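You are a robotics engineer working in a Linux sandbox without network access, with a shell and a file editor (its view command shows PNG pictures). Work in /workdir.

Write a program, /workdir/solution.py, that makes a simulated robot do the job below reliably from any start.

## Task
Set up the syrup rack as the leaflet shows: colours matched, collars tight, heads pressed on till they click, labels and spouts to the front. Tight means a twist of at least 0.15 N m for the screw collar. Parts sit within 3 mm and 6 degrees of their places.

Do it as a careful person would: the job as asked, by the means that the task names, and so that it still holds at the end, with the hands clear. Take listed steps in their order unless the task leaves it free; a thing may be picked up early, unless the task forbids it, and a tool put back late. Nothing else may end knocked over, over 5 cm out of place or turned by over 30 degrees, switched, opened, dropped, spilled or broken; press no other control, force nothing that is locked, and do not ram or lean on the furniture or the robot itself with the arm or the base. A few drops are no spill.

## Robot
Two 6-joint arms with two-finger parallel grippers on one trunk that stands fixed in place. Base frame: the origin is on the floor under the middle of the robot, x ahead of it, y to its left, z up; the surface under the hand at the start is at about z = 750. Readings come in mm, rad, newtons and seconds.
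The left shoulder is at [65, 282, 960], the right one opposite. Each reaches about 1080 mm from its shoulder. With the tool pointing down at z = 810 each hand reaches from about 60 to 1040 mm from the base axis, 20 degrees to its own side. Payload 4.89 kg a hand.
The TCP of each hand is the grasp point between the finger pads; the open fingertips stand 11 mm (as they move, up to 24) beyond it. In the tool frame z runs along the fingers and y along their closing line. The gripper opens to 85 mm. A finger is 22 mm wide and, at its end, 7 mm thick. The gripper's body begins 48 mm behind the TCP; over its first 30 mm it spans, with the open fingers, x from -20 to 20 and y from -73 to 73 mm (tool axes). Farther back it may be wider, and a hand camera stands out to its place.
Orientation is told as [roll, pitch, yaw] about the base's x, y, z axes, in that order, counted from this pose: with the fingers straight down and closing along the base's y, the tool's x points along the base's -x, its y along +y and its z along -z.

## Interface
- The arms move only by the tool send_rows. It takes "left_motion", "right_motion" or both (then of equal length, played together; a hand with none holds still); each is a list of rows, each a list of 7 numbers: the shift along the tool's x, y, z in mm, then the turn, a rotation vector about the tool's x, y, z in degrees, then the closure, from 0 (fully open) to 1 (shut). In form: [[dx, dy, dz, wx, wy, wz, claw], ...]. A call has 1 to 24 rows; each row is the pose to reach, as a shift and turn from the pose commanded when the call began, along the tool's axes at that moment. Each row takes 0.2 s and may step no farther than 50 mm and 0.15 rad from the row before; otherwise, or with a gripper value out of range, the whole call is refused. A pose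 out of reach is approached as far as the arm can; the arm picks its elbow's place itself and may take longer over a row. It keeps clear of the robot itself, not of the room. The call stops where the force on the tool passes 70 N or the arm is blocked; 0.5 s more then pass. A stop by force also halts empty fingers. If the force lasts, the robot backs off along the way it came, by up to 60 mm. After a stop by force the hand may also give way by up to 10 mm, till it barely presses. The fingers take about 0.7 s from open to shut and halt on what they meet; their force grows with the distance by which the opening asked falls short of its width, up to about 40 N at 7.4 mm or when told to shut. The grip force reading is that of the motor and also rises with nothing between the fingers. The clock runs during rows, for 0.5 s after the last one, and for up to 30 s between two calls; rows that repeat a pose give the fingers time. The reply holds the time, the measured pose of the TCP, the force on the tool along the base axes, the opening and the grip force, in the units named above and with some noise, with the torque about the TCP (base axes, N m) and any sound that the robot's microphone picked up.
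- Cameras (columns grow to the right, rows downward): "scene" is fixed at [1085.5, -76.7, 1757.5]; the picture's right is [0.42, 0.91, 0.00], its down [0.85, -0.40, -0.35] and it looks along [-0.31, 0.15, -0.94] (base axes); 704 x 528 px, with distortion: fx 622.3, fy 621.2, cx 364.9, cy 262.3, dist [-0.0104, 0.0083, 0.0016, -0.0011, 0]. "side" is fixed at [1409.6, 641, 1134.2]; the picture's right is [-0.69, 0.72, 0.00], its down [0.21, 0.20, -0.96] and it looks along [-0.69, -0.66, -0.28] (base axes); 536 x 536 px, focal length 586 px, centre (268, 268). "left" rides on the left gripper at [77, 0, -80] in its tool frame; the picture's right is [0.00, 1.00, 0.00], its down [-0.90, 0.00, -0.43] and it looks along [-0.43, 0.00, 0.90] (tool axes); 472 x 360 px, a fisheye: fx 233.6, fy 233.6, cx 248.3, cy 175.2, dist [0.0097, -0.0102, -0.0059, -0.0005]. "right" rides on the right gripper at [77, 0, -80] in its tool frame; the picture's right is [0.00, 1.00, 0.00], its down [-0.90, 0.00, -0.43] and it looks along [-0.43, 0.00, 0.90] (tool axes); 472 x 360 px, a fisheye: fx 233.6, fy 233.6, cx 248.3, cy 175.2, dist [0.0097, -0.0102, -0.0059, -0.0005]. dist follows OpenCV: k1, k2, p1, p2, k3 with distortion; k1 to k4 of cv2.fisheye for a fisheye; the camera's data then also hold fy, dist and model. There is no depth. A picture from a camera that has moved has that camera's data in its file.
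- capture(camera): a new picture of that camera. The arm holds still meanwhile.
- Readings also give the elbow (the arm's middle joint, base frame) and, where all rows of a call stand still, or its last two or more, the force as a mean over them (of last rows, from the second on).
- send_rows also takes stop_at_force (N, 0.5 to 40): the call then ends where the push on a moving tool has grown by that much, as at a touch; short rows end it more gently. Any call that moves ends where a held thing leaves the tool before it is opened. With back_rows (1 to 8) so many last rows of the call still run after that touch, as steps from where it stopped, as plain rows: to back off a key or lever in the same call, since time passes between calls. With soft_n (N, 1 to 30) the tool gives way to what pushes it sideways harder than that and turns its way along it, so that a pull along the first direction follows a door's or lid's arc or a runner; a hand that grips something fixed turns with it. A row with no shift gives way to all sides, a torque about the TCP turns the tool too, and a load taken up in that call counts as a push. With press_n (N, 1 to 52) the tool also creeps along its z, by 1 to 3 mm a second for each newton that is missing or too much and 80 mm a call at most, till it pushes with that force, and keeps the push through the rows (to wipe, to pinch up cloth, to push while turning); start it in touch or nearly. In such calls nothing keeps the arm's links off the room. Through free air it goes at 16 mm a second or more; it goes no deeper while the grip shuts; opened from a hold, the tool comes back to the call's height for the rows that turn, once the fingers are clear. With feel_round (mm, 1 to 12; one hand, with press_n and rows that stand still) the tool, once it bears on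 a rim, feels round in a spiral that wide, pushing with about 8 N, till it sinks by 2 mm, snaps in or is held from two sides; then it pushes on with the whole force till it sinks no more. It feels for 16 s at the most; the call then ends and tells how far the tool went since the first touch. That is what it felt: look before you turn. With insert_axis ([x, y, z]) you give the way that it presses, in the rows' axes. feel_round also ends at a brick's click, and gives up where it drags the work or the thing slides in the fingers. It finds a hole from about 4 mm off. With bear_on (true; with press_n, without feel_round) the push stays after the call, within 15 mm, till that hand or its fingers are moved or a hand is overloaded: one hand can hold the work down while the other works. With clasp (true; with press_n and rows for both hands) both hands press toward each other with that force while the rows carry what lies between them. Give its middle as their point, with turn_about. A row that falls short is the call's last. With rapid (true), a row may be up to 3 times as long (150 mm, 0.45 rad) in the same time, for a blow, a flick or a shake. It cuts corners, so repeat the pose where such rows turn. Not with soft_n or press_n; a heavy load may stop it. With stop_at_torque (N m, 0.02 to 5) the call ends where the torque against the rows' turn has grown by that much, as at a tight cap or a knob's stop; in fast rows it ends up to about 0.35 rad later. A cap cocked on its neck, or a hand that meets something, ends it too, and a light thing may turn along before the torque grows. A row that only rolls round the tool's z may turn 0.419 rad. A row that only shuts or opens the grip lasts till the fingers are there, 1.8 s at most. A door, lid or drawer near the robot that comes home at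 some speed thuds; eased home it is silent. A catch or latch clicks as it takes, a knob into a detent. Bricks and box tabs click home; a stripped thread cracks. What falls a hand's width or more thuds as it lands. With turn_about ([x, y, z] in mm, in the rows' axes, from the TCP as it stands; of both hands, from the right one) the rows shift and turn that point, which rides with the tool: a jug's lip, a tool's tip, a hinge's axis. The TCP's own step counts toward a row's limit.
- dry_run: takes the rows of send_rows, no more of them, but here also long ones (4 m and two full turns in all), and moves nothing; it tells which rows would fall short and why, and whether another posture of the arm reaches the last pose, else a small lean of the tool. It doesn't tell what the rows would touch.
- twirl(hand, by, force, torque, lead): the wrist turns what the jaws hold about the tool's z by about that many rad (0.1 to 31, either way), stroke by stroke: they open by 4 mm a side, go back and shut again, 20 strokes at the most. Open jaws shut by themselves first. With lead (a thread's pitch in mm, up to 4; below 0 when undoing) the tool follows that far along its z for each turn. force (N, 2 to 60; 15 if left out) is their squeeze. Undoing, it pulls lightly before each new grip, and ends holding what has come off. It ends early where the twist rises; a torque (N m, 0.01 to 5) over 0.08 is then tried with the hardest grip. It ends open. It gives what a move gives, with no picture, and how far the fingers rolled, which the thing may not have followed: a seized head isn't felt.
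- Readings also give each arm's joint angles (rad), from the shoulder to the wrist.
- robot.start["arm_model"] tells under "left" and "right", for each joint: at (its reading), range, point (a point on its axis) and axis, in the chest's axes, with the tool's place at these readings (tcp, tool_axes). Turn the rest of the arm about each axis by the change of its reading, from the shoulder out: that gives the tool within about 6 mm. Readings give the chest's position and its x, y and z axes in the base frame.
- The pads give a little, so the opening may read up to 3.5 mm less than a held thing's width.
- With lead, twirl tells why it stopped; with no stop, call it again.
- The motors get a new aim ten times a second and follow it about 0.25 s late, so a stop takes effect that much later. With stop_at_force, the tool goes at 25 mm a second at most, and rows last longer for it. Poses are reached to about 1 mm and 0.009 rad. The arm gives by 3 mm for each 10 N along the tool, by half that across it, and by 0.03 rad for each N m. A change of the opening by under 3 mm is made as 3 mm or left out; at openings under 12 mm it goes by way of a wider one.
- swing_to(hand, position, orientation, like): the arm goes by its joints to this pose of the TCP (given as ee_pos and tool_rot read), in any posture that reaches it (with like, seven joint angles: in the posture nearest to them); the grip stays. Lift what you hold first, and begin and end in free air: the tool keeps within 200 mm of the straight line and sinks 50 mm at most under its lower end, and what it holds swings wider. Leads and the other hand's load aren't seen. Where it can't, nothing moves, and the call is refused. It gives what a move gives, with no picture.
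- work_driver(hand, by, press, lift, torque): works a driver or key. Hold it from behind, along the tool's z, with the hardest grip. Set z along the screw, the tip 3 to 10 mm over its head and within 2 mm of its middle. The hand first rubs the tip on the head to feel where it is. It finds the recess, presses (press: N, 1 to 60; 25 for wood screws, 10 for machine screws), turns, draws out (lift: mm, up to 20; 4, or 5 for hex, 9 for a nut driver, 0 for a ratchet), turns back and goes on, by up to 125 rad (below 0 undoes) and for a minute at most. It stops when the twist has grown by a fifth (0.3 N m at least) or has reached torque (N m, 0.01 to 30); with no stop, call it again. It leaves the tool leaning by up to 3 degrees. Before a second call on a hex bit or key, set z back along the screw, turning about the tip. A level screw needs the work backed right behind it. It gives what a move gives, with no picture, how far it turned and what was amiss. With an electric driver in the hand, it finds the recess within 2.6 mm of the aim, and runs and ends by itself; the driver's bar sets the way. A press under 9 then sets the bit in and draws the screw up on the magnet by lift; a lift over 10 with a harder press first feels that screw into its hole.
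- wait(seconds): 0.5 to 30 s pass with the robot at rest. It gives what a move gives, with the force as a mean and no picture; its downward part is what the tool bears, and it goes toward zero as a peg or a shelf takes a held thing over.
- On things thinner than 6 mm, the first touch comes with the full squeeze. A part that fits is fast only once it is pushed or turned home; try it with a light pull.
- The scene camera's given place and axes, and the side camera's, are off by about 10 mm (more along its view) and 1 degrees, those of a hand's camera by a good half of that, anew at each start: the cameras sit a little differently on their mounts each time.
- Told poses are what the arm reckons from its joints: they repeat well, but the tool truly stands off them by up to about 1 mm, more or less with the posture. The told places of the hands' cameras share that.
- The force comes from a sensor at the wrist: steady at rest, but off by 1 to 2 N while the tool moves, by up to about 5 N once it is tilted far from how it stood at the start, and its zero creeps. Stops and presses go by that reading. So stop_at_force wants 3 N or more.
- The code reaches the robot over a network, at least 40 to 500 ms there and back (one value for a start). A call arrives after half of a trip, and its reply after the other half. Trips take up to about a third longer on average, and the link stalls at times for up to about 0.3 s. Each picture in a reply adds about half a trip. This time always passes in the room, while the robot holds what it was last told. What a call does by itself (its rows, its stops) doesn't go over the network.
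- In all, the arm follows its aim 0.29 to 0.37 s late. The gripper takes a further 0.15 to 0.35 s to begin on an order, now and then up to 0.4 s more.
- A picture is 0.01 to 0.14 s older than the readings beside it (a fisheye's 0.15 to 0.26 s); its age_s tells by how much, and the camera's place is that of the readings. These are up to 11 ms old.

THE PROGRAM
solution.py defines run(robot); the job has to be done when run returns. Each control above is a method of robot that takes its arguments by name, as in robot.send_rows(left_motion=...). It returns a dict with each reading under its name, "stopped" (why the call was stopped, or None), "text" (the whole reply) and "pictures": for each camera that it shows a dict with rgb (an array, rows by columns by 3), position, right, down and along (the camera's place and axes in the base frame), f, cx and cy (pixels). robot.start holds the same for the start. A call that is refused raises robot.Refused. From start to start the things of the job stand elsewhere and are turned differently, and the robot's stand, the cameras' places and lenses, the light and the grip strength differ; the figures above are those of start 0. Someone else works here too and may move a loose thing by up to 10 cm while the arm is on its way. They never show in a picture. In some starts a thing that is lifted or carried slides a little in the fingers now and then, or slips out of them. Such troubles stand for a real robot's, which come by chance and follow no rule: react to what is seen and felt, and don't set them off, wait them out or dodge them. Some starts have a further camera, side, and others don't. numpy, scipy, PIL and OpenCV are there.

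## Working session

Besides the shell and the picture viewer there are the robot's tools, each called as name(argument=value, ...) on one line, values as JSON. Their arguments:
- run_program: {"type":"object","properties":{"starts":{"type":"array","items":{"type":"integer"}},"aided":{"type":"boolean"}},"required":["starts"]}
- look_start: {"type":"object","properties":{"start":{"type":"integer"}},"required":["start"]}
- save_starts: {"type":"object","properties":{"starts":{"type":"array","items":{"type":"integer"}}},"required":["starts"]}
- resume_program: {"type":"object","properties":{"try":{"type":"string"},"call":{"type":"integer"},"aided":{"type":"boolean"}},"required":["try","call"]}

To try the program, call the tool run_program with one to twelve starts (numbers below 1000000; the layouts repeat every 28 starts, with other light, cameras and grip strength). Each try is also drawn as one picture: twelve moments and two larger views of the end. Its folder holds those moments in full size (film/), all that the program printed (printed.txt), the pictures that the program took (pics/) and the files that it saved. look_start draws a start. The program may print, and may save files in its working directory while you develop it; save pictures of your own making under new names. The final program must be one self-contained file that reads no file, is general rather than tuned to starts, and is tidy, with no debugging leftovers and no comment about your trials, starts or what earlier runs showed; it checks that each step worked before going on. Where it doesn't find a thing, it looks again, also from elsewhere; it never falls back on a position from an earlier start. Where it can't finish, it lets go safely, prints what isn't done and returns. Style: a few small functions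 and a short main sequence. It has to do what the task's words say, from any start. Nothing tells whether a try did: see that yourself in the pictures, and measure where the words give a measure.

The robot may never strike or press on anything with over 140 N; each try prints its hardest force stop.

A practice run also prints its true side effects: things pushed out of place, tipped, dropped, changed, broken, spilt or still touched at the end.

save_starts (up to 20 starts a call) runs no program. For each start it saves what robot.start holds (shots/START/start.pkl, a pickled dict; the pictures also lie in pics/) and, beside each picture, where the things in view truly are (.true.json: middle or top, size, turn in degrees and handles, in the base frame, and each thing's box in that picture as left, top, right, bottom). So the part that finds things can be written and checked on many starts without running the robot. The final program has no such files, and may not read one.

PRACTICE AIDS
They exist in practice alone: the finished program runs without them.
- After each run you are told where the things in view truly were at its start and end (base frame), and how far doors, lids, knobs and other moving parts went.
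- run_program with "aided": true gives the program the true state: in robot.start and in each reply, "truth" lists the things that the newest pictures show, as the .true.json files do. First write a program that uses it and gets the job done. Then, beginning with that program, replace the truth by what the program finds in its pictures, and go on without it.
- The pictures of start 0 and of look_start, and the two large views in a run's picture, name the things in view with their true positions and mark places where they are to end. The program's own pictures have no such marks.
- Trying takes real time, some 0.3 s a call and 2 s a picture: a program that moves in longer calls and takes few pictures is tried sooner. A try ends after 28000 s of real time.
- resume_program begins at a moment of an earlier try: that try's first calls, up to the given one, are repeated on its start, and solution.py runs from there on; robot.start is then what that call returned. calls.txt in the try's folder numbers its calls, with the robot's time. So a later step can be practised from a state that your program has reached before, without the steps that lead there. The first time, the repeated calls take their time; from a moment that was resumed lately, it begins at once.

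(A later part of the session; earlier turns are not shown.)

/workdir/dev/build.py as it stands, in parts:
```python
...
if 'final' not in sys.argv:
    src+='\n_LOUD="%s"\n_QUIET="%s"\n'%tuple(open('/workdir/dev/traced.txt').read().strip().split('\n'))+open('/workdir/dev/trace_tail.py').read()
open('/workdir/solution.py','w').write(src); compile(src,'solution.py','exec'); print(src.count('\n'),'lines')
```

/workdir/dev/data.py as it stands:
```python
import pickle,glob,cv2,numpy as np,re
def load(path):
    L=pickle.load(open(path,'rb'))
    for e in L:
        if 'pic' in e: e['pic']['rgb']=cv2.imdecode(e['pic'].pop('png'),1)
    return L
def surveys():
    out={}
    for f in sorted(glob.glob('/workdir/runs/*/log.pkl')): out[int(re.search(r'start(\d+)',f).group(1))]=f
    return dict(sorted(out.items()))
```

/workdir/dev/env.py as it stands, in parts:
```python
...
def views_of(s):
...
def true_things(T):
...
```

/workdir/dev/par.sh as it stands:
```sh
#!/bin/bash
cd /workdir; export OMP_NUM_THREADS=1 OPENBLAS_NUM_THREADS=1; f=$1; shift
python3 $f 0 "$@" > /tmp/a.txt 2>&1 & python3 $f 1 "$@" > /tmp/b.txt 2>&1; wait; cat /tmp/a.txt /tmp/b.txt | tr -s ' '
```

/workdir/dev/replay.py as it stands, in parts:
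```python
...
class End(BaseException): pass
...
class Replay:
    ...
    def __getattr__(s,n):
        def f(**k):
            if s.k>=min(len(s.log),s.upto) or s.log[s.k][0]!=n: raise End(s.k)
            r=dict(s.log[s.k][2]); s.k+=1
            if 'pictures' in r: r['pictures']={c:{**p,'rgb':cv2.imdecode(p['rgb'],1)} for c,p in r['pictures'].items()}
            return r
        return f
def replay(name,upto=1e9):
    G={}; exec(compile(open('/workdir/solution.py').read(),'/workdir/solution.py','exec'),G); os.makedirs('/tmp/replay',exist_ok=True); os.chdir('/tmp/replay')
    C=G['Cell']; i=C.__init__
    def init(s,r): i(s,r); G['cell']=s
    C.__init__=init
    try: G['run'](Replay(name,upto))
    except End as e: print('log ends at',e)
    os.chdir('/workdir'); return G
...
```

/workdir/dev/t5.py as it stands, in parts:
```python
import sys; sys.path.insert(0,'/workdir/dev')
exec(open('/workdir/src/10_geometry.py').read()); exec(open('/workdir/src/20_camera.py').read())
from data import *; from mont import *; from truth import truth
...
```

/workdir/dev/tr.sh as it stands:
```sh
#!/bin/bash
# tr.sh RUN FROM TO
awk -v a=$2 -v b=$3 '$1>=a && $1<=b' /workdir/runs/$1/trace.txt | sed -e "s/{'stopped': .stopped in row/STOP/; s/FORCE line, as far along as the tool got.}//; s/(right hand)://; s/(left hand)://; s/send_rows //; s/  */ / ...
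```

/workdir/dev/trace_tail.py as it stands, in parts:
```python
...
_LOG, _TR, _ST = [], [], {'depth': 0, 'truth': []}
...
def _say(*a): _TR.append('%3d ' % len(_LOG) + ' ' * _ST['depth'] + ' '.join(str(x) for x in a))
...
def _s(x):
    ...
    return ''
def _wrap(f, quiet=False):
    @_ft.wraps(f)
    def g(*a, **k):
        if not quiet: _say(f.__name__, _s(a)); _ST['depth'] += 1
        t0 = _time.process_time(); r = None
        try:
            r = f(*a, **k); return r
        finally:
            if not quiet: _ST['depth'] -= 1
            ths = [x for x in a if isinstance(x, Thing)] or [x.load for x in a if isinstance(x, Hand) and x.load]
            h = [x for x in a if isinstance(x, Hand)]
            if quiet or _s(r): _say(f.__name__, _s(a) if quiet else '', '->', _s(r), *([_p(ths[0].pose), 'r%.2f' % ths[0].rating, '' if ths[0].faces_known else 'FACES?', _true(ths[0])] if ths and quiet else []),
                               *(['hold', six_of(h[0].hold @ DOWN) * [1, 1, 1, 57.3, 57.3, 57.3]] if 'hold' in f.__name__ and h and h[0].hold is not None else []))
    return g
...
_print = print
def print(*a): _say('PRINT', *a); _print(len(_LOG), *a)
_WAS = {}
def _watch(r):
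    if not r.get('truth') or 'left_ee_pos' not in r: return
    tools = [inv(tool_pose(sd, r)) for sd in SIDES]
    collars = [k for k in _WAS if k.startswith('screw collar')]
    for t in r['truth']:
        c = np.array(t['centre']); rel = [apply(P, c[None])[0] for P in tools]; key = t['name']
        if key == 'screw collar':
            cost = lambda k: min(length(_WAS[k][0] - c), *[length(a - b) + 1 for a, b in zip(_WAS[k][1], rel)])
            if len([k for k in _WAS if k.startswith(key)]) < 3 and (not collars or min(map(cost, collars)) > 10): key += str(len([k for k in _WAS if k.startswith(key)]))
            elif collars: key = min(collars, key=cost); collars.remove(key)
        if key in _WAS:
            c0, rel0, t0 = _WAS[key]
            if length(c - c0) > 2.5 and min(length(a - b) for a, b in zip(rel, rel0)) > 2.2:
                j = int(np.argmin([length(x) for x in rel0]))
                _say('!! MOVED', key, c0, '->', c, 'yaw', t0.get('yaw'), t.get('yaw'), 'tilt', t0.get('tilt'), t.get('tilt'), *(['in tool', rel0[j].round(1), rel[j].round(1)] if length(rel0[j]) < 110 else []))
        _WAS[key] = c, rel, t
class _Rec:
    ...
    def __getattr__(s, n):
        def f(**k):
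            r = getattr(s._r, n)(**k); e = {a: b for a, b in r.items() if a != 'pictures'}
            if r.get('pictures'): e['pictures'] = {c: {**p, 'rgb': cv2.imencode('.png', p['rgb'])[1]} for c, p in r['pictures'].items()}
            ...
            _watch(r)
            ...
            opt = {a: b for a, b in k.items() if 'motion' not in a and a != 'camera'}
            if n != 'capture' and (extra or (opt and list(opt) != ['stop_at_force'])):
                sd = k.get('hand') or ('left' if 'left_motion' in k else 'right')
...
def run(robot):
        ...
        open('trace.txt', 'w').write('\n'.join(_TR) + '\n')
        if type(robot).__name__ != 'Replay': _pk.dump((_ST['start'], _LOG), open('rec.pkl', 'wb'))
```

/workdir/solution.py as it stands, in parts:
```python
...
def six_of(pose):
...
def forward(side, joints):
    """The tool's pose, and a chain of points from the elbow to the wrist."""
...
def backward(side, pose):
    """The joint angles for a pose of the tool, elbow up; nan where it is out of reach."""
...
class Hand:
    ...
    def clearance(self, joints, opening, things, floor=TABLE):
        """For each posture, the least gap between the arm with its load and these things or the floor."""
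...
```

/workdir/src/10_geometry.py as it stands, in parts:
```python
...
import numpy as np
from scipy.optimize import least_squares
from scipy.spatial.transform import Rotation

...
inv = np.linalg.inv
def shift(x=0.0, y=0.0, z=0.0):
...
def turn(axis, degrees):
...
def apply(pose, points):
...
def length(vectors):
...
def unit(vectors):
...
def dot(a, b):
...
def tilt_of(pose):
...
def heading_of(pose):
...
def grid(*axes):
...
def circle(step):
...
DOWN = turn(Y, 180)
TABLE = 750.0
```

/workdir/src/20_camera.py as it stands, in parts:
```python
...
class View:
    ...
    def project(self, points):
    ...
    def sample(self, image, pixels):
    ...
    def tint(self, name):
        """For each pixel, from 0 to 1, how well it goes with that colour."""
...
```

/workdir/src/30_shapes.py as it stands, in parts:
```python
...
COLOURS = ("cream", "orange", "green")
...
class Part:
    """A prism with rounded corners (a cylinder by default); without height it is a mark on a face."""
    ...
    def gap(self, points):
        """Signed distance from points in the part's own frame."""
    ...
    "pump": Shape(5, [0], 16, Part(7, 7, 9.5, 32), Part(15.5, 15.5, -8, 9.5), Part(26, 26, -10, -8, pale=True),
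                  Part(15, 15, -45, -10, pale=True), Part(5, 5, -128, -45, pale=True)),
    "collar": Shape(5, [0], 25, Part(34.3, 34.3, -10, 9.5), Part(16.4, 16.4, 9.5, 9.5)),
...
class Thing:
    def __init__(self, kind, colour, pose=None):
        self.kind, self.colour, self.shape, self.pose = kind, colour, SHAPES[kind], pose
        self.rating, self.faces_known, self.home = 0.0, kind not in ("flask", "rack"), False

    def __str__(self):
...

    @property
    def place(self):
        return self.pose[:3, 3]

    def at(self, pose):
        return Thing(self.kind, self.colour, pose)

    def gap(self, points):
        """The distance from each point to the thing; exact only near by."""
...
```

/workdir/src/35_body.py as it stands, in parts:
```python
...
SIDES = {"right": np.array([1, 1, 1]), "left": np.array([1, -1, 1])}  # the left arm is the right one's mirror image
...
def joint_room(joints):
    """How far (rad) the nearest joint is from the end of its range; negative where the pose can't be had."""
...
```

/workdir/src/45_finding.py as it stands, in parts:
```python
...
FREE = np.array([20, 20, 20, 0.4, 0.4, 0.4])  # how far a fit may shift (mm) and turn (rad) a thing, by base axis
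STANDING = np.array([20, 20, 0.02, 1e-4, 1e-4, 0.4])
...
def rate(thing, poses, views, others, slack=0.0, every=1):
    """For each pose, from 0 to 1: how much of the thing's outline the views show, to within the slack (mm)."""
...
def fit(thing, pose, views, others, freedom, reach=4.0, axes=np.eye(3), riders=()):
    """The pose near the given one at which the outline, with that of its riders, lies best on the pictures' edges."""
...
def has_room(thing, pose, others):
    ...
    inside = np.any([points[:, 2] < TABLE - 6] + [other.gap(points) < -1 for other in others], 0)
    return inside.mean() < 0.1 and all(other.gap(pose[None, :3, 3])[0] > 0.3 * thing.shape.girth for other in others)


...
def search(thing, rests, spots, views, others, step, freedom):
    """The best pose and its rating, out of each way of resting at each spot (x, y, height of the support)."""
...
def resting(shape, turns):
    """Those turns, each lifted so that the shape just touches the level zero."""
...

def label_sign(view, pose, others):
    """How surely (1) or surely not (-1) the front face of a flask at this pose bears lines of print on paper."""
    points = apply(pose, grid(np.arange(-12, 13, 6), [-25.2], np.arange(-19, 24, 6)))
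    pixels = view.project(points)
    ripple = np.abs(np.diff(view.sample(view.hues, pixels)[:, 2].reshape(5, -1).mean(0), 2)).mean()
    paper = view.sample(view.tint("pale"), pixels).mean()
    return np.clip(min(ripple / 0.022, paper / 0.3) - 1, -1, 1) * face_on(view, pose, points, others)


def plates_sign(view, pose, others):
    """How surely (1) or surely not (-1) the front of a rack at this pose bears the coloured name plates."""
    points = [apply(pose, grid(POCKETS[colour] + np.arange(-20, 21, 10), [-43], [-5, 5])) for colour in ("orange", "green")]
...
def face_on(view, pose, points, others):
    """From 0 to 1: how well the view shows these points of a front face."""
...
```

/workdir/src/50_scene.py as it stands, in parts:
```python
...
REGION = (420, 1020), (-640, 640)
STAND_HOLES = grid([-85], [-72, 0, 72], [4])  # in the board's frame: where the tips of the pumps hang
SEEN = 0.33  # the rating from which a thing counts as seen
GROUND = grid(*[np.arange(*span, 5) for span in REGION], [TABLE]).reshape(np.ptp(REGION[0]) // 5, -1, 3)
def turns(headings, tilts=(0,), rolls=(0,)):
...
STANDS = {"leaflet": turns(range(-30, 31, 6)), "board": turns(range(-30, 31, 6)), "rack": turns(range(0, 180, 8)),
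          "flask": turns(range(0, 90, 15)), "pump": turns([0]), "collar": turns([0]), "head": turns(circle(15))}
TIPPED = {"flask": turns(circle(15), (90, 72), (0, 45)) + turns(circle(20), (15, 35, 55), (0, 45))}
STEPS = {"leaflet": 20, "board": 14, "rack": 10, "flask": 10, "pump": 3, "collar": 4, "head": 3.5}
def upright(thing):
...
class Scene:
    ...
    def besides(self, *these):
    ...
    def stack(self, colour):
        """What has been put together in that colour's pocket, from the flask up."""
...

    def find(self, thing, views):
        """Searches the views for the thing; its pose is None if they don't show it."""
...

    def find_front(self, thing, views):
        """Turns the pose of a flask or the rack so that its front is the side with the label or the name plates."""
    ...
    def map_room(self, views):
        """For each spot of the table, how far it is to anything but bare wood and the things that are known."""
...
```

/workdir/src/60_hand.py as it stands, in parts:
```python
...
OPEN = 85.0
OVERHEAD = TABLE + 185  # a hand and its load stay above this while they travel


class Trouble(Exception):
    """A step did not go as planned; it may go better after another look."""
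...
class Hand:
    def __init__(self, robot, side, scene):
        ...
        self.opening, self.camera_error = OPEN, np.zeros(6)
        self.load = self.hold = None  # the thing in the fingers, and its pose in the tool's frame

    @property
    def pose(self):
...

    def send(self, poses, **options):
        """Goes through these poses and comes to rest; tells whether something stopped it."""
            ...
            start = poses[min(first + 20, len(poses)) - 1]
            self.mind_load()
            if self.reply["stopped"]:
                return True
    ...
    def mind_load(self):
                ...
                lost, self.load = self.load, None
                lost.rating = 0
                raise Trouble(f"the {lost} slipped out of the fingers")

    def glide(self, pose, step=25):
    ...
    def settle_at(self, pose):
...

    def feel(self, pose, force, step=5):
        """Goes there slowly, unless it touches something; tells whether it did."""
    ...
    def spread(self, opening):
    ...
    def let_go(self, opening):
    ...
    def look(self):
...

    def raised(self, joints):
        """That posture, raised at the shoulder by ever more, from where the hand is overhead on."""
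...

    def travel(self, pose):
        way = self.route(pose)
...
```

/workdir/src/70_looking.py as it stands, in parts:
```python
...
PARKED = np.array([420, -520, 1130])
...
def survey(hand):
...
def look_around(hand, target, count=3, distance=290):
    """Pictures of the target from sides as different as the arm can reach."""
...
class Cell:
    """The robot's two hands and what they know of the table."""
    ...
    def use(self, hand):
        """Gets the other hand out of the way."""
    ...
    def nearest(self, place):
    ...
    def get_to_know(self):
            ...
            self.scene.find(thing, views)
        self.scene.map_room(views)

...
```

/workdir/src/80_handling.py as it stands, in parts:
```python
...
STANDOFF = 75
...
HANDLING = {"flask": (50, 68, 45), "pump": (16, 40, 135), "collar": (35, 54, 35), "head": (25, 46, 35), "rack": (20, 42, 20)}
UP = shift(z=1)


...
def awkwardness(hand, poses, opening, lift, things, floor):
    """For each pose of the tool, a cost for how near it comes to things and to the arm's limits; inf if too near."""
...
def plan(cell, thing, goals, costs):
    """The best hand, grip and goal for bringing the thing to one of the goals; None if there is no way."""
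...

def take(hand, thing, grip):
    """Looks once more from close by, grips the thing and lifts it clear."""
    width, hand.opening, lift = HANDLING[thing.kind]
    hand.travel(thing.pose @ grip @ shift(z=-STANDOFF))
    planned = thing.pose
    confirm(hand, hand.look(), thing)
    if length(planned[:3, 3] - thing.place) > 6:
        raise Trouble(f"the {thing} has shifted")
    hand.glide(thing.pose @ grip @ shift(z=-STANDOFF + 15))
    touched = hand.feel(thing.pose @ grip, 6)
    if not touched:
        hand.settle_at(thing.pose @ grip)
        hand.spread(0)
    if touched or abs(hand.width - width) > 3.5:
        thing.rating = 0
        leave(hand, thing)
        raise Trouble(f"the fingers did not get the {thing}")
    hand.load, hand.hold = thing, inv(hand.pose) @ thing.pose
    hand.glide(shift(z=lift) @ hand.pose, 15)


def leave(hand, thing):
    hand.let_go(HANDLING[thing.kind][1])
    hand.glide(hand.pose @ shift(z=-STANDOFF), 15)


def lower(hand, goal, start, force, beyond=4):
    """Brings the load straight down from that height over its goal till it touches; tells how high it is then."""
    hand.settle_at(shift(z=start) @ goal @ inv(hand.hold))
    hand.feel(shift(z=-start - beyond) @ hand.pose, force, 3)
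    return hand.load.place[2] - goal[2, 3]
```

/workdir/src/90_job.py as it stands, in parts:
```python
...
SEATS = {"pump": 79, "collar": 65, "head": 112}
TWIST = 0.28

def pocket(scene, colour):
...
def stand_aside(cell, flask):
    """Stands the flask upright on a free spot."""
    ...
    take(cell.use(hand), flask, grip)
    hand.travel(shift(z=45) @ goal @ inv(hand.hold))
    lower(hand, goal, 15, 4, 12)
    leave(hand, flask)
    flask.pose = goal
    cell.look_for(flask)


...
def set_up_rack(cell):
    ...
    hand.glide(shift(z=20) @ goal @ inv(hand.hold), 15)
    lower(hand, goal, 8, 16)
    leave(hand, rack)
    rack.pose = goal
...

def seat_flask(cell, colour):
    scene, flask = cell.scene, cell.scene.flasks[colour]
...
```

View /workdir/view/a.png

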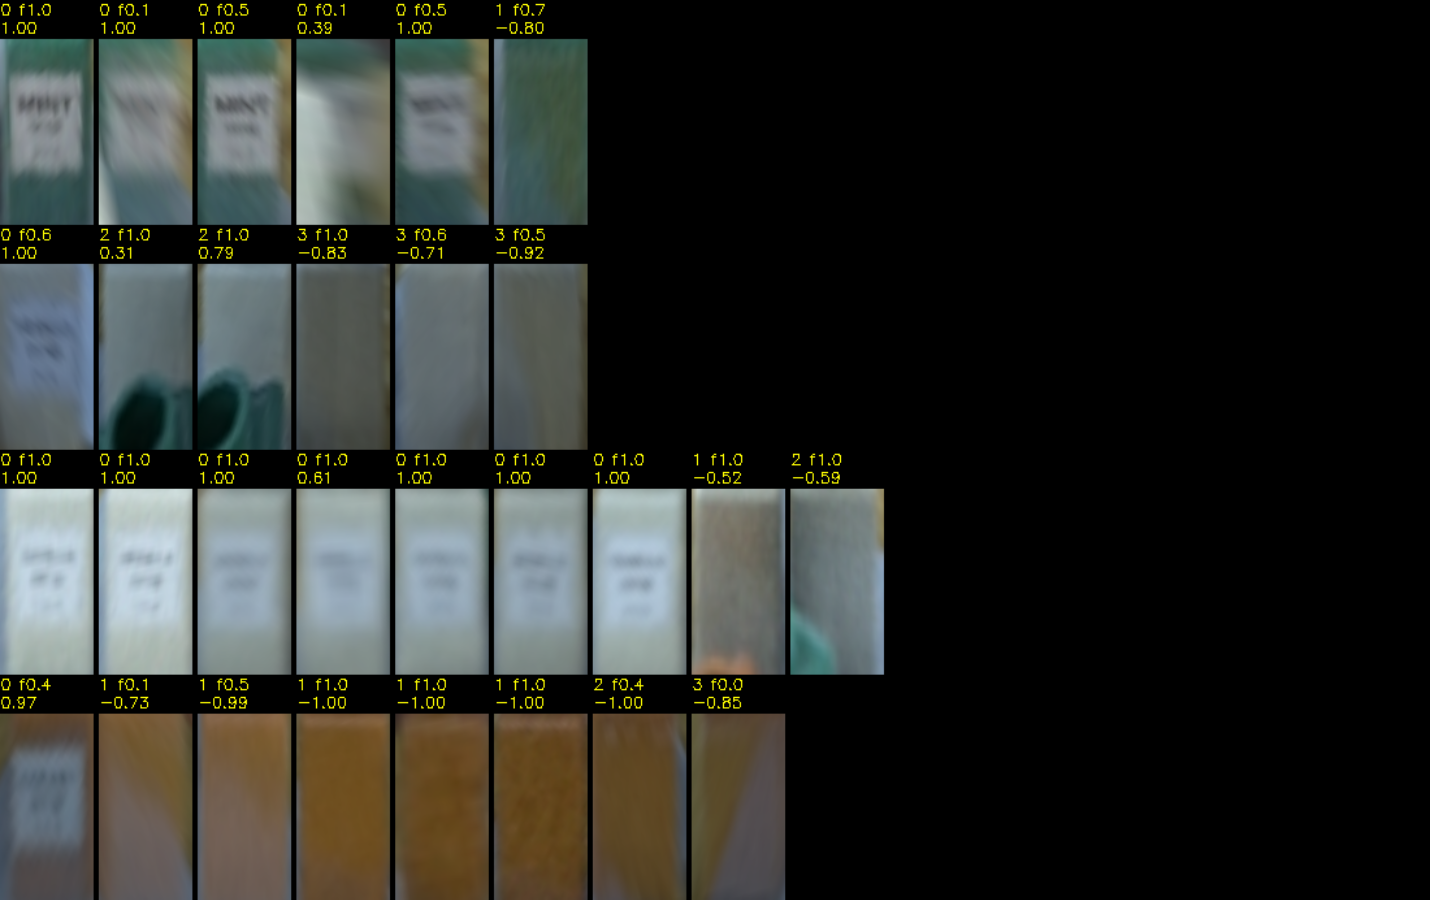

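```bash
cd /workdir && cat dev/t12.py | head -30; cat > /tmp/t.py <<'EOF'
exec(open('/workdir/dev/env.py').read())
rows=[]
zs=np.arange(-36,37,1.0)
for s in sorted(surveys())[int(sys.argv[1])::2]:
    V,T=views_of(s); TT=true_things(T); poses,room=pickle.load(open(f'cache/found{s}.pkl','rb')); S=Scene()
    for t,p in zip(S.things,poses): t.pose=p
    for c,th in S.flasks.items():
        tr=[t for t in TT if t.kind=='flask' and t.colour==c][0]
        if th.pose is None or tr.t['tilt']>3: continue
        th.pose=min([th.pose@q for q in turns(circle(90))],key=lambda P:-P[:3,0]@tr.pose[:3,0])
        for q in range(4):
            P=th.pose@turn(Z,90*q)
            for v in V:
                pts=apply(P,grid(np.arange(-12, 13, 6), [-25.2], np.arange(-19, 24, 6))); f=face_on(v,P,pts,S.besides(th))
                if f>0:
                    px=v.project(apply(P,grid(np.arange(-10,11,4),[-25.2],zs)))
                    rows.append((s,c,q,f,v.tag,v.sample(v.hues,px).reshape(6,-1,3).mean(0),v.sample(v.tint('pale'),px).reshape(6,-1).mean(0)))
pickle.dump(rows,open(f'cache/faces{sys.argv[1]}.pkl','wb'))
EOF
dev/par.sh /tmp/t.py; python3 - <<'EOF'
import pickle,numpy as np
np.set_printoptions(precision=2,suppress=True,linewidth=250)
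R=sum([pickle.load(open(f'/workdir/cache/faces{i}.pkl','rb')) for i in (0,1)],[])
print(np.arange(-36,37,2))
for c in ('cream','orange','green'):
    L=[r for r in R if r[1]==c and r[2]==0 and r[3]>.9]
    print(c,len(L)); print((100*np.mean([r[5][:,2]-r[5][30:60,2].mean() for r in L],0)[::2]).round().astype(int)); print((100*np.mean([r[6] for r in L],0)[::2]).round().astype(int))
EOF
```

```text
exec(open('/workdir/dev/env.py').read())
for s in ([int(a) for a in sys.argv[2:]] or list(surveys()))[int(sys.argv[1])::2]:
    V,T=views_of(s); TH=true_things(T); SV=[v for v in V if v.tag in('scene','survey')]; S=Scene(); out=[]; t0=time.time()
    for th in S.things:
        S.find(th,SV+(V[-2:] if th.kind in('head','collar') else []))
        if th.pose is None: out.append('[%s NONE %.2f]'%(th,th.rating)); continue
        tr=min([o for o in TH if (o.kind,o.colour)==(th.kind,th.colour)],key=lambda o:length(o.place-th.place))
        e=length(tr.place-th.place)
        a=heading_of(inv(tr.pose)@th.pose) if th.kind not in('pump','collar') else 0
        if th.kind=='flask':
            if tr.t['tilt']: a=0
            a=np.hypot(a,tilt_of(th.pose)-tr.t['tilt'])
        if e>4 or abs(a)>5 or not th.faces_known and upright(th) or th.rating<.45: out.append('[%s %.0f %.0f r%.2f%s]'%(th,e,a,th.rating,'' if th.faces_known else '?'))
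    S.map_room(SV)
    print(s,*out,'%.0fs'%(time.time()-t0),flush=True); pickle.dump(([t.pose for t in S.things],S.room),open(f'cache/found{s}.pkl','wb'))
[-36 -34 -32 -30 -28 -26 -24 -22 -20 -18 -16 -14 -12 -10  -8  -6  -4  -2   0   2   4   6   8  10  12  14  16  18  20  22  24  26  28  30  32  34  36]
cream 44
[-7 -6 -5 -3 -2  0  2  2  2  2  3  4  5  4  1 -2 -4 -3  0  1 -1 -5 -8 -6  0  5  7  7  5  3  1  0  0  0  0  1  2]
[100 100 100 100 100 100 100 100 100 100 100 100 100 100 100 100 100 100 100 100 100 100 100 100 100 100 100 100 100 100 100 100 100 100 100 100 100]
orange 21
[-56 -53 -47 -37 -25 -13  -4   1   2   2   3   4   6   5   3  -1  -4  -3   1   4   2  -2  -8  -8  -2   4   8   8   5  -1 -12 -26 -40 -48 -50 -50 -48]
[  0   2  12  39  76  98 100 100 100 100 100 100 100 100 100 100 100 100 100 100 100 100 100 100 100 100 100 100 100  99  90  63  18   1   0   0   0]
green 35
[-44 -42 -38 -30 -19  -6   3   7   8   8   9  10  11  11   9   4   1   2   5   6   0  -9 -18 -19 -11   0   9  12  12   7  -2 -16 -29 -35 -35 -34 -33]
[  0   2   7  20  52  88  99 100 100 100 100 100 100 100 100 100 100 100 100 100 100  99  97  97  99 100 100 100 100 100  90  51  15   3   0   0   0]
```

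```bash
cd /workdir && python3 - <<'EOF'
import pickle,numpy as np
np.set_printoptions(precision=3,suppress=True,linewidth=250)
R=sum([pickle.load(open(f'/workdir/cache/faces{i}.pkl','rb')) for i in (0,1)],[])
def m(r):
    b=r[5][:,2]; at=lambda z:b[36+z]
    lines=max(min(at(17+d)-at(9+d),2*(at(2+d)-at(9+d)),at(-12+d)-at(-4+d)) for d in range(-4,5,2))
    return lines, r[6][36-16:36+17].min()
for c in ('cream','orange','green'):
  for lo,hi in ((0,.4),(.4,.99),(.99,2)):
    A=np.array([m(r) for r in R if r[1]==c and r[2]==0 and lo<r[3]<=hi]); B=np.array([m(r) for r in R if r[1]==c and r[2]!=0 and lo<r[3]<=hi])
    B2=B[:,0]*(B[:,1]>.3)
    print(c,lo,len(A),len(B),'label',np.percentile(A[:,0],[0,10,50]),'paper',np.percentile(A[:,1],[0,10]),'plain',np.percentile(B2,[50,90,99,100]),np.percentile(B[:,1],[90,100]))
EOF
```

```text
cream 0 6 59 label [0.02  0.021 0.026] paper [1. 1.] plain [-0.008  0.004  0.013  0.014] [1. 1.]
cream 0.4 16 89 label [0.043 0.05  0.066] paper [0.542 1.   ] plain [-0.004  0.004  0.007  0.01 ] [1. 1.]
cream 0.99 42 135 label [0.038 0.054 0.093] paper [1. 1.] plain [-0.006  0.001  0.007  0.008] [1. 1.]
orange 0 17 37 label [-0.001  0.003  0.026] paper [0.963 1.   ] plain [ 0.  0. -0.  0.] [0.539 0.992]
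orange 0.4 23 52 label [0.02  0.034 0.056] paper [0.998 1.   ] plain [-0.     0.     0.001  0.003] [0.052 0.783]
orange 0.99 17 58 label [0.056 0.068 0.105] paper [0.995 1.   ] plain [-0.  0.  0.  0.] [0.    0.151]
green 0 9 39 label [-0.048  0.007  0.03 ] paper [0.999 1.   ] plain [0.    0.    0.013 0.02 ] [0.584 0.926]
green 0.4 10 36 label [0.039 0.046 0.063] paper [0.779 0.927] plain [ 0. -0. -0.  0.] [0.139 0.423]
green 0.99 31 87 label [0.054 0.062 0.112] paper [0.621 0.998] plain [0. 0. 0. 0.] [0.    0.005]
```

```bash
cd /workdir && cat > /tmp/t.py <<'EOF'
import sys; sys.path.insert(0,'/workdir/dev')
import replay as RP, shutil
shutil.copy('/workdir/runs/014_start44/solution.py','/workdir/solution.py')
G=RP.replay('014_start44'); globals().update({k:v for k,v in G.items() if k[0]!='_'})
h=cell.hands[1]; print(h.load, six_of(h.pose), six_of(h.hold))
start=backward('left',h.pose); things=h.scene.besides(h.load)
for k in range(0,12):
    J=start-0.03*k*np.array([0,1,0,1,0,0]); print(forward('left',J)[0][:3,3],{str(t):round(float(h.clearance(J[None],h.width,[t],0)[0]),1) for t in things if h.clearance(J[None],h.width,[t],0)[0]<30})
EOF
python3 /tmp/t.py 2>&1 | tail -14; dev/tr.sh 014_start44 229 240
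```

```text
log ends at 36
Traceback (most recent call last):
  File "/tmp/t.py", line 5, in <module>
    h=cell.hands[1]; print(h.load, six_of(h.pose), six_of(h.hold))
                                                   ~~~~~~^^^^^^^^
  File "/workdir/solution.py", line 32, in six_of
    return np.r_[pose[:3, 3], Rotation.from_matrix(pose[:3, :3]).as_rotvec()]
                 ~~~~^^^^^^^
TypeError: 'NoneType' object is not subscriptable
229 screw_collar -> True
229 press_head cream
229 plan cream head -> left (-0.0 -6.5 20.9 h-90.0 t160.0) (789.0 16.3 938.5 h-141.3 t0.0) (713.4 350.8 768.5 h46.6 t0.0) r0.69 err[0.6 1.2 0.5] h46.0 t0
233 confirm left cream head -> (713.2 349.4 768.5 h46.0 t0.0) r0.69 err[ 0.2 -0.3 0.5] h46.0 t0
239 take left cream head (-0.0 -6.5 20.9 h-90.0 t160.0) -> (712.7 349.7 803.1 h46.0 t0.1) r0.69 err[-0.2 -0. 35.1] h46.0 t0
239 PRINT the left hand has no clear way
239 PRINT Not done: the left hand has no clear way
239 real 923 s, cpu 45 s, 308 MB
```

```bash
cd /workdir && python3 - <<'EOF'
s=open('dev/replay.py').read()
s=s.replace("""            if s.k>=min(len(s.log),s.upto) or s.log[s.k][0]!=n: raise End(s.k)
""","""            if s.k>=min(len(s.log),s.upto): raise End(s.k)
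            if n=='send_rows' and s.log[s.k][0]=='capture': return dict(s.log[s.k-1][2])
            while n=='capture' and s.k<len(s.log)-1 and s.log[s.k][0]=='send_rows':
                a,r=s.log[s.k][1:]; s.k+=1
                for h in s.cell.hands:
                    if h.side+'_motion' in a: h.reply=r
            if s.log[s.k][0]!=n: raise End(s.k)
""")
s=s.replace("def replay(name,upto=1e9):\n    G={}; exec(compile(open('/workdir/solution.py').read(),'/workdir/solution.py','exec'),G)","def replay(name,upto=1e9,own=False):\n    f=f'/workdir/runs/{name}/solution.py' if own else '/workdir/solution.py'\n    G={}; exec(compile(open(f).read(),f,'exec'),G)")
s=s.replace("G['cell']=s","G['cell']=Replay.cell=s")
open('dev/replay.py','w').write(s)
EOF
sed -i "s/G=RP.replay('014_start44')/G=RP.replay('014_start44',own=True)/" /tmp/t.py; python3 /tmp/t.py 2>&1 | tail -14
```

```text
173 Not done: the left hand has no clear way
173 green pump [ 678.1   -73.3  1058.7     3.13    0.24   -0.  ] [   6.8  -265.58  169.36   -3.14   -0.06    0.  ]
173 [ 678.1  -73.3 1058.7] {'board': -3.0}
173 [ 668.87  -68.24 1078.91] {'board': -4.8}
173 [ 659.12  -62.89 1098.8 ] {'board': -2.9}
173 [ 648.85  -57.26 1118.35] {'board': 4.1}
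173 [ 638.06  -51.35 1137.53] {'board': 15.0}
173 [ 626.78  -45.16 1156.34] {'board': 26.2}
173 [ 615.01  -38.71 1174.75] {}
173 [ 602.76  -31.99 1192.76] {}
173 [ 590.04  -25.02 1210.33] {}
173 [ 576.86  -17.79 1227.47] {}
173 [ 563.24  -10.33 1244.14] {}
173 [ 549.19   -2.62 1260.34] {}
```

```bash
cd /workdir && cp -r src /tmp/src_v1 && python3 - <<'EOF'
def sub(f,a,b):
    s=open(f).read(); assert a in s,(f,a); open(f,'w').write(s.replace(a,b,1))
sub('src/10_geometry.py',"from scipy.optimize import least_squares\n","")
sub('src/30_shapes.py',"Part(15, 15, -45, -10, pale=True), Part(5, 5, -128, -45, pale=True)","Part(15.5, 15.5, -49, -10, pale=True), Part(5, 5, -128, -49, pale=True)")
sub('src/30_shapes.py',"""        self.rating, self.faces_known, self.home = 0.0, kind not in ("flask", "rack"), False
""","""        self.sure, self.faces_known, self.home = False, kind not in ("flask", "rack"), False
        self.missed_at = []
""")
s=open('src/45_finding.py').read()
a=s.index('def label_sign'); b=s.index('def plates_sign')
s=s[:a]+'''def label_sign(view, pose, others):
    """How surely (1) or surely not (-1) the front face of a flask at this pose bears two lines of print on paper."""
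    points = apply(pose, grid(np.arange(-10, 11, 4), [-25.2], np.arange(-4, 5, 2), [17, 9, 2, -4, -12]) @ np.eye(3)[[0, 1, 2, 2]])
    pixels = view.project(points).reshape(6, 5, 5, 2)
    above, first, between, second, below = view.sample(view.hues, pixels)[..., 2].mean(0).T
    lines = np.min([above - first, 2 * (between - first), below - second], 0).max()
    paper = view.sample(view.tint("pale"), pixels).mean((0, 1)).min()
    return np.clip(min(lines / 0.018, paper / 0.3) - 1, -1, 1) * face_on(view, pose, points, others)


'''+s[b:]
s=s.replace('''    return inside.mean() < 0.1 and all(other.gap(pose[None, :3, 3])[0] > 0.3 * thing.shape.girth for other in others)
''','''    return (inside.mean() < 0.1 and all(length(pose[:3, 3] - place) > 10 for place in thing.missed_at)
            and all(other.gap(pose[None, :3, 3])[0] > 0.3 * thing.shape.girth for other in others))
''')
open('src/45_finding.py','w').write(s)
s=open('src/50_scene.py').read()
a=s.index('    def find(self'); b=s.index('    def find_front')
s=s[:a]+'''    def riders(self):
        return [part for colour in COLOURS for part in self.stack(colour)]

    def searches(self, thing):
        """Where and how the thing may rest, the likelier ways first: turns, spots and the freedom of a fit."""
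        step, stands = STEPS[thing.kind], STANDS[thing.kind]
        table = grid(*[np.arange(*span, step) for span in REGION], [TABLE])
        if thing.kind == "pump":
            yield stands, apply(self.board.pose, STAND_HOLES), STANDING
        elif thing.kind in ("collar", "head"):
            yield stands, apply(self.board.pose, grid(np.arange(-60, 126, step), np.arange(-115, 116, step), [0])), STANDING
            yield stands, table, FREE * [1, 1, 0.2, 1e-4, 1e-4, 1]
        elif thing.kind == "flask":
            yield stands, table, FREE
            yield TIPPED["flask"], table, FREE
        else:
            yield stands, table, STANDING

    def find(self, thing, views):
        """Searches the views for the thing, and tells how well they show it."""
        carried = self.riders() if thing is self.rack else []
        others, best, rating = self.besides(thing, *carried), None, 0
        if thing.pose is not None:
            best = fit(thing, thing.pose, views, others + carried, STANDING if upright(thing) else FREE)
            rating = rate(thing, best[None], views, others + carried)[0]
        for ways, spots, freedom in self.searches(thing):
            if rating < PLAIN:
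                found = search(thing, resting(thing.shape, ways), spots, views, others, STEPS[thing.kind], freedom)
                best, rating = found if found[1] > rating + 0.02 else (best, rating)
        thing.sure = rating > SEEN
        if thing.sure:
            if thing.kind == "flask" and tilt_of(best) < 4:
                support = min((TABLE, TABLE + 6), key=lambda height: abs(best[2, 3] - 69 - height))
                best = fit(thing, shift(*best[:2, 3], support + 69) @ turn(Z, heading_of(best)), views, others, STANDING)
            if carried and dot(best[:3, 0], thing.pose[:3, 0]) < 0:
                best = best @ turn(Z, 180)
            for part in carried:
                part.pose = best @ inv(thing.pose) @ part.pose
            thing.pose, thing.faces_known = best, bool(carried) or thing.kind not in ("flask", "rack")
        return rating

'''+s[b:]
s=s.replace('SEEN = 0.33  # the rating from which a thing counts as seen','SEEN, PLAIN = 0.33, 0.6  # the ratings from which a thing counts as seen, and as seen beyond doubt')
open('src/50_scene.py','w').write(s)

s=open('src/60_hand.py').read()
s=s.replace('''        self.load = self.hold = None  # the thing in the fingers, and its pose in the tool's frame
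''','''        self.load = self.hold = self.origin = None  # the thing in the fingers, its pose in the tool's frame, where it was
        self.heard = []
''')
s=s.replace('''    def send(self, poses''','''    @property
    def push(self):
        return self.reply[self.side + "_wrist_force"][2]

    def send(self, poses''')
s=s.replace('''            self.mind_load()
''','''            self.heard.append(self.reply.get("heard") or "")
            self.mind_load()
''')
s=s.replace("                lost.rating = 0\n","                lost.sure = False\n")
s=s.replace('''    def feel(self, pose, force, step=5):''','''    def feel(self, pose, force, step=1.5):''')
a=s.index('    def raised'); b=s.index('    def travel')
s=s[:a]+'''    def ascent(self, pose, opening, things):
        """Postures that lead up from there on the clearest slope, and the index from which they are overhead."""
        ways = np.tile(pose, (len(SLOPES), 32, 1, 1))
        ways[..., :3, 3] += SLOPES[:, None] * np.arange(0, 480, 15)[:, None]
        best, least = None, np.inf
        for slope, joints in zip(SLOPES, backward(self.side, ways)):
            sound = np.r_[True, (joint_room(joints[1:]) > -0.05) & (np.abs(np.diff(joints, axis=0)).max(1) < 0.5), False]
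            joints = joints[:sound.argmin()]
            overhead = self.clearance(joints, opening, [], OVERHEAD) > 0
            if overhead.any():
                first = overhead.argmax()
                gaps = self.clearance(joints[:first + 1], opening, things)
                cost = np.mean(np.maximum(15 - gaps, 0) ** 2) + 4 * length(slope) + max(first + 8 - len(joints), 0)
                if cost < least:
                    best, least = (joints, first), cost
        if best is None:
            raise Trouble(f"the {self.side} hand has no way up")
        return best

    def route(self, pose):
        """Postures that lead there over the things on the table."""
        if joint_room(backward(self.side, pose)) < -0.05:
            raise Trouble(f"the {self.side} hand can't reach where it has to go")
        things, opening = self.scene.besides(self.load), self.width if self.load else self.opening
        (up, first), (down, last) = (self.ascent(end, opening, things) for end in (self.pose, pose))
        for more in range(0, 16, 3):
            up_part, down_part = up[:first + more + 1], down[:last + more + 1]
            across = np.linspace(up_part[-1], down_part[-1], 2 + int(np.abs(up_part[-1] - down_part[-1]).max() / 0.02))
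            gaps = self.clearance(across, opening, things, OVERHEAD - 50)
            if gaps.min() > min(25, gaps[0] - 2, gaps[-1] - 2):
                return np.concatenate([up_part, across, down_part[::-1]])
        raise Trouble(f"the {self.side} hand has no clear way")

'''+s[b:]
s=s.replace('''while they travel
''','''while they travel
SLOPES = np.array([Z] + [Z + slope * turn(Z, angle)[:3, 0] for slope in (0.3, 0.7) for angle in circle(45)])
''')
open('src/60_hand.py','w').write(s)

s=open('src/70_looking.py').read()
a=s.index('        self.scene.map_room(views)')
s=s[:a]+'''        for thing in (self.scene.rack, *self.scene.flasks.values()):
            if thing.sure:
                self.scene.find_front(thing, views)
        self.scene.map_room(views)

    def look_for(self, thing):
        """Finds the thing anew: about where it was last, then over the whole table."""
        views = []
        if thing.pose is not None:
            target = np.r_[thing.place[:2], TABLE + 40]
            views = look_around(self.nearest(target), target, 4, 340)
            self.scene.find(thing, views)
        for hand in self.hands:
            if not thing.sure:
                views += survey(self.use(hand))
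                self.scene.find(thing, views)
        if not thing.sure:
            raise Trouble(f"the {thing} is nowhere to be seen")
        if not thing.faces_known:
            self.scene.find_front(thing, views)

    def know(self, thing):
        """Makes sure that the thing's pose is known, and which side is its front."""
        if not thing.sure:
            self.look_for(thing)
        if not thing.faces_known and upright(thing):
            self.scene.find_front(thing, look_around(self.nearest(thing.place), thing.place, 4, 260))


def park(hand):
    pose = shift(*PARKED * SIDES[hand.side]) @ DOWN
    if length(hand.pose[:3, 3] - pose[:3, 3]) > 20:
        hand.travel(pose)


def confirm(hand, view, thing, riders=(), reach=4.0):
    """Refits the thing, with what rides on it, to a new picture; it is in trouble if that doesn't show it there."""
    others = hand.scene.besides(thing, *riders)
    freedom = STANDING if upright(thing) else np.array([3, 3, 1, 0.02, 0.02, 0.05])
    motion = fit(thing, thing.pose, [view], others, freedom, reach, riders=riders) @ inv(thing.pose)
    others += [rider.at(motion @ rider.pose) for rider in riders]
    rating = rate(thing, (motion @ thing.pose)[None], [view], others)[0]
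    if rating < (0.45 if thing.kind == "rack" else 0.27):
        thing.sure = False
        raise Trouble(f"the {thing} is not where it was")
    for member in (thing, *riders):
        member.pose = motion @ member.pose
    return rating


def check_hold(hand, view, carried):
    """Measures how the load sits in the fingers: while it still rests it can only have shifted, later only have slid."""
    load, pose, closing = hand.load, hand.pose @ hand.hold, hand.pose[:3, 1]
    across = unit(np.cross(closing, Z))
    spins = range(-24, 25, 4) if load.kind == "head" and upright(load) else [0]
    poses = np.array([shift(z=-drop) @ pose @ turn(Z, spin) for drop in range(0, 13 if carried else 1, 2) for spin in spins])
    pose = poses[np.argmax(rate(load, poses, [view], [], 1.2) * (1 - 0.01 * (pose[2, 3] - poses[:, 2, 3])))]
    freedom = np.r_[(0.2, 1.5, 3) if carried else (2, 2, 0.05), 0.002, 0.002, 0.2 if len(spins) > 1 else 0.002]
    load.pose = fit(load, pose, [view], [], freedom, 2.5, np.array([across, closing, np.cross(across, closing)]).T)
    hand.hold = inv(hand.pose) @ load.pose
    return rate(load, load.pose[None], [view], [])[0]
'''
open('src/70_looking.py','w').write(s)

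s=open('src/80_handling.py').read()
s=s.replace('UP = shift(z=1)\n','''SPIRAL = sorted((spot for spot in grid(range(-3, 4), range(-3, 4)) @ [[1, 0, 0], [0.5, 0.866, 0]] if length(spot) < 3.1), key=length)
''')
a=s.index('def take(')
s=s[:a]+'''def take(hand, thing, grip):
    """Looks once more from close by, grips the thing and lifts it clear."""
    width, hand.opening, lift = HANDLING[thing.kind]
    hand.travel(thing.pose @ grip @ shift(z=-STANDOFF))
    planned = thing.pose
    confirm(hand, hand.look(), thing)
    if thing.kind in ("pump", "collar") and upright(thing):
        thing.pose = shift(*thing.place - planned[:3, 3]) @ planned
    if length(planned[:3, 3] - thing.place) > 6:
        raise Trouble(f"the {thing} has shifted")
    hand.glide(thing.pose @ grip @ shift(z=-STANDOFF + 15))
    touched = hand.feel(thing.pose @ grip, 6, 5)
    if not touched:
        hand.settle_at(thing.pose @ grip)
        hand.spread(0)
    if touched or abs(hand.width - width) > 3.5:
        thing.sure = False
        thing.missed_at += [thing.place] * (hand.width < 3)
        leave(hand, thing)
        raise Trouble(f"the fingers did not get the {thing}")
    hand.load, hand.hold = thing, inv(hand.pose) @ thing.pose
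    check_hold(hand, hand.look(), carried=False)
    hand.origin = thing.pose
    hand.glide(shift(z=lift) @ hand.pose, 15)


def leave(hand, thing):
    hand.let_go(HANDLING[thing.kind][1])
    hand.glide(hand.pose @ shift(z=-STANDOFF), 15)


def lower(hand, goal, start, beyond=4):
    """Brings the load straight down from that height over its goal till it touches; tells how high it is then."""
    hand.settle_at(shift(z=start) @ goal @ inv(hand.hold))
    hand.feel(shift(z=-start - beyond) @ hand.pose, 16 if hand.load.kind == "rack" else 5)
    return hand.load.place[2] - goal[2, 3]


def insert(hand, goal, start, sunk, pitch, beyond=6):
    """Lowers the load toward its goal; where it meets a rim above the height sunk, it tries spots round about."""
    height = start
    for offset in SPIRAL:
        height = lower(hand, shift(*pitch * offset) @ goal, min(start, height + 3), beyond)
        if height < sunk:
            return height
    hand.glide(shift(z=start - height) @ hand.pose, 15)
    raise Trouble(f"the {hand.load} does not go into its place")


def set_down(hand, goal):
    thing, lift = hand.load, HANDLING[hand.load.kind][2]
    hand.travel(shift(z=lift) @ goal @ inv(hand.hold))
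    lower(hand, goal, lift if thing.kind == "pump" else 18, 12)
    leave(hand, thing)
    thing.pose = goal
'''
open('src/80_handling.py','w').write(s)

s=open('src/90_job.py').read()
s=s.replace('''    hand.travel(shift(z=45) @ goal @ inv(hand.hold))
    lower(hand, goal, 15, 4, 12)
    leave(hand, flask)
    flask.pose = goal
    cell.look_for(flask)
''','''    set_down(hand, goal)
    flask.sure = False
''')
s=s.replace("    lower(hand, goal, 8, 16)\n","    lower(hand, goal, 12)\n")
a=s.index('def seat_flask')
s=s[:a]+'''def sits(part, goal):
    askew = abs(heading_of(inv(goal) @ part.pose)) > 4 and part.kind in ("flask", "head")
    return length(part.place - goal[:3, 3]) < 6 and upright(part) and not askew


def release(hand, goal):
    """Lets the load go in its place, and looks whether it stays there."""
    part = hand.load
    leave(hand, part)
    part.pose = goal
    confirm(hand, hand.look(), part)


def seat_flask(cell, colour):
    scene, flask = cell.scene, cell.scene.flasks[colour]
    cell.know(scene.rack)
    cell.know(flask)
    flask.home = sits(flask, pocket(scene, colour))
    if flask.home:
        return True
    chosen = upright(flask) and plan(cell, flask, [pocket(scene, colour)], [0])
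    if not chosen:
        return stand_aside(cell, flask)
    hand, grip, goal = chosen
    take(cell.use(hand), flask, grip)
    hand.travel(shift(z=110) @ goal @ inv(hand.hold))
    view = hand.look()
    check_hold(hand, view, carried=True)
    confirm(hand, view, scene.rack, scene.riders())
    scene.rack.sure = False
    if insert(hand, pocket(scene, colour), 38, 14, 1.4) < -4:
        raise Trouble(f"there is no pocket under the {flask}")
    scene.rack.sure = True
    release(hand, pocket(scene, colour))


def seat(scene, part, colour):
    """The part's pose on what stands in that colour's pocket, turned like the rack."""
    below = [thing for thing in scene.stack(colour) if thing is not part]
    height = pocket(scene, colour)[2, 3] + SEATS[part.kind]
    return shift(*below[-1].place[:2], height) @ turn(Z, heading_of(scene.rack.pose))


def bring(cell, part, colour, rise, spins):
    """Takes the part and holds it over its flask; gives the hand and the part's goal as measured from there."""
    scene = cell.scene
    chosen = plan(cell, part, [seat(scene, part, colour) @ spin for spin in spins], np.zeros(len(spins)))
    if chosen is None:
        raise Trouble(f"no hand can bring the {part} to its flask")
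    hand, grip, goal = chosen
    spin = inv(seat(scene, part, colour)) @ goal
    take(cell.use(hand), part, grip)
    hand.travel(shift(z=rise) @ goal @ inv(hand.hold))
    view = hand.look()
    check_hold(hand, view, carried=True)
    flask, *riders = scene.stack(colour)
    confirm(hand, view, flask, riders)
    if riders:
        confirm(hand, view, riders[-1], riders[:-1], 1.5)
    return hand, seat(scene, part, colour) @ spin


def insert_pump(cell, colour):
    pump = cell.scene.pumps[colour]
    cell.know(pump)
    pump.home = sits(pump, seat(cell.scene, pump, colour))
    if pump.home:
        return True
    hand, goal = bring(cell, pump, colour, 140, turns(circle(30)))
    insert(hand, goal, 130, 15, 1.5)
    release(hand, goal)


def put_on_collar(cell, colour):
    collar = cell.scene.collars[colour]
    cell.know(collar)
    loose = shift(z=LOOSE) @ seat(cell.scene, collar, colour)
    collar.home = sits(collar, loose)
    if collar.home:
        return True
    hand, goal = bring(cell, collar, colour, 75, turns(circle(30)))
    insert(hand, goal, 58, 24, 1.5, 0)
    release(hand, shift(z=LOOSE) @ goal)


def upright_grip(cell, pose, opening, things):
    """The hand that best reaches that place with its fingers straight down, and the tool's pose for it."""
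    poses = pose @ np.array(turns(circle(15))) @ DOWN
    costs = np.array([awkwardness(hand, poses, opening, 0, things, TABLE) + length(hand.pose[:3, 3] - pose[:3, 3]) / 50
                      + np.abs(six_of(inv(hand.pose) @ poses[0])[5] * 0) for hand in cell.hands])
    if np.isinf(costs.min()):
        raise Trouble("no hand reaches the flask from above")
    which, k = np.unravel_index(costs.argmin(), costs.shape)
    return cell.use(cell.hands[which]), poses[k]


def tighten_collar(cell, colour):
    scene, collar = cell.scene, cell.scene.collars[colour]
    goal = seat(scene, collar, colour)
    hand, pose = upright_grip(cell, goal @ shift(z=LOOSE + 17), HANDLING["collar"][1], scene.besides(collar))
    hand.opening = HANDLING["collar"][1]
    hand.travel(pose @ shift(z=-STANDOFF))
    flask, pump, _ = scene.stack(colour)
    confirm(hand, hand.look(), flask, [pump, collar])
    pose[:2, 3] = flask.place[:2]
    if hand.feel(pose, 6, 5):
        leave(hand, collar)
        raise Trouble(f"something is in the way over the {flask}")
    hand.reply = reply = hand.robot.twirl(hand=hand.side, by=18, force=20, torque=TWIST, lead=3)
    leave(hand, collar)
    collar.pose = seat(scene, collar, colour)
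    confirm(hand, hand.look(), collar)
    return "twist" in (reply["stopped"] or "")


def ease_off(hand, free):
    for _ in range(4):
        if hand.push > free + 3:
            hand.glide(shift(z=(hand.push - free) / 2.4) @ hand.pose, 8)


def press_head(cell, colour):
    head = cell.scene.heads[colour]
    cell.know(head)
    hand, goal = bring(cell, head, colour, 60, [np.eye(4)])
    free, hand.heard = hand.push, []
    on_stem = lower(hand, shift(*5 * hand.pose[:3, 1]) @ goal, 24, 0)
    height = insert(hand, goal, on_stem + 3, on_stem - 2.5, 1.0, 8 - on_stem + 3)
    check_hold(hand, hand.look(), carried=True)
    hand.glide(head.pose @ turn(Z, heading_of(inv(head.pose) @ goal)) @ inv(hand.hold))
    hand.feel(shift(z=-30) @ hand.pose, 40, 2)
    ease_off(hand, free)
    release(hand, goal)
    head.home = any("snap" in sound for sound in hand.heard)
    return head.home


def persist(step, cell, *arguments):
    """Repeats the step till it reports success; after trouble, what is held goes back to where it was."""
    for _ in range(7):
        try:
            for hand in cell.hands:
                if hand.load:
                    set_down(hand, hand.origin)
            if step(cell, *arguments):
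                return
        except Trouble as trouble:
            print(trouble)
    raise Trouble("gave up")


def run(robot):
    cell = Cell(robot)
    try:
        cell.get_to_know()
        for colour in COLOURS:
            persist(right_flask, cell, colour)
        persist(set_up_rack, cell)
        for steps in ([seat_flask], [insert_pump], [put_on_collar, tighten_collar], [press_head]):
            for colour in COLOURS:
                for step in steps:
                    persist(step, cell, colour)
        cell.use(None)
    except Trouble as trouble:
        print("Not done:", trouble)
'''
s=s.replace("TWIST = 0.28","LOOSE = 5  # how much higher a collar sits before it is screwed on\nTWIST = 0.28")
s=s.replace('''
                      + np.abs(six_of(inv(hand.pose) @ poses[0])[5] * 0) for hand in cell.hands])''','''
                      - poses[:, :3, 0] @ hand.pose[:3, 0] for hand in cell.hands])''')
open('src/90_job.py','w').write(s)

s=open('dev/trace_tail.py').read()
s=s.replace("'r%.2f' % ths[0].rating, ","'' if ths[0].sure else 'UNSURE', ")
s=s.replace("        if not quiet: _say(f.__name__, _s(a)); _ST['depth'] += 1\n","        if not quiet: _say(f.__name__, _s(a)); _ST['depth'] += 1; _snap()\n")
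s=s.replace("def _wrap(f","""_SNAPS = []
def _snap():
    c = _ST.get('cell')
    if c: _SNAPS.append((len(_LOG), [{k: v for k, v in vars(t).items() if k != 'shape'} for t in c.scene.things], c.scene.room,
        [dict(reply={k: v for k, v in h.reply.items() if k != 'pictures'}, opening=h.opening, camera_error=h.camera_error, hold=h.hold, origin=h.origin, load=c.scene.things.index(h.load) if h.load else None) for h in c.hands]))
_ci = Cell.__init__
def _init(c, r): _ci(c, r); _ST['cell'] = c
Cell.__init__ = _init
def _wrap(f""")
s=s.replace("def print(*a): _say('PRINT', *a);","def print(*a): _say('PRINT', *a); _snap();")
s=s.replace("open('rec.pkl', 'wb'))","open('rec.pkl', 'wb')); _pk.dump(_SNAPS, open('snaps.pkl', 'wb'))")
s=s.replace("if length(c - c0) > 2.5 and min(length(a - b) for a, b in zip(rel, rel0)) > 2.2:","if length(c - c0) > 2.5 and min(length(a - b) for a, b in zip(rel, rel0)) > 3.1:")
s=s.replace("if n != 'capture' and (extra or (opt and list(opt) != ['stop_at_force'])):","if n != 'capture' and (extra or (opt and list(opt) != ['stop_at_force'])) and not (str(r.get('stopped')).count('changed by as much') and 'heard' not in extra):")
open('dev/trace_tail.py','w').write(s)
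open('dev/traced.txt','w').write("right_flask stand_aside set_up_rack seat_flask insert_pump put_on_collar tighten_collar press_head set_down\nScene.find Scene.find_front confirm check_hold lower plan take\n")
open('dev/rp.py','a').write('''def cell_at(name,k):
    """the program's state at the last snapshot up to call k"""
    sn=[x for x in pickle.load(open(f'/workdir/runs/{name}/snaps.pkl','rb')) if x[0]<=k][-1]
    c=Cell(types.SimpleNamespace(start={})); c.scene.room=sn[2]
    for t,d in zip(c.scene.things,sn[1]): vars(t).update(d)
    for h,d in zip(c.hands,sn[3]): vars(h).update(d); h.load=None if d['load'] is None else c.scene.things[d['load']]
    return c
''')
EOF
python3 dev/build.py
```

```text
1440 lines
```

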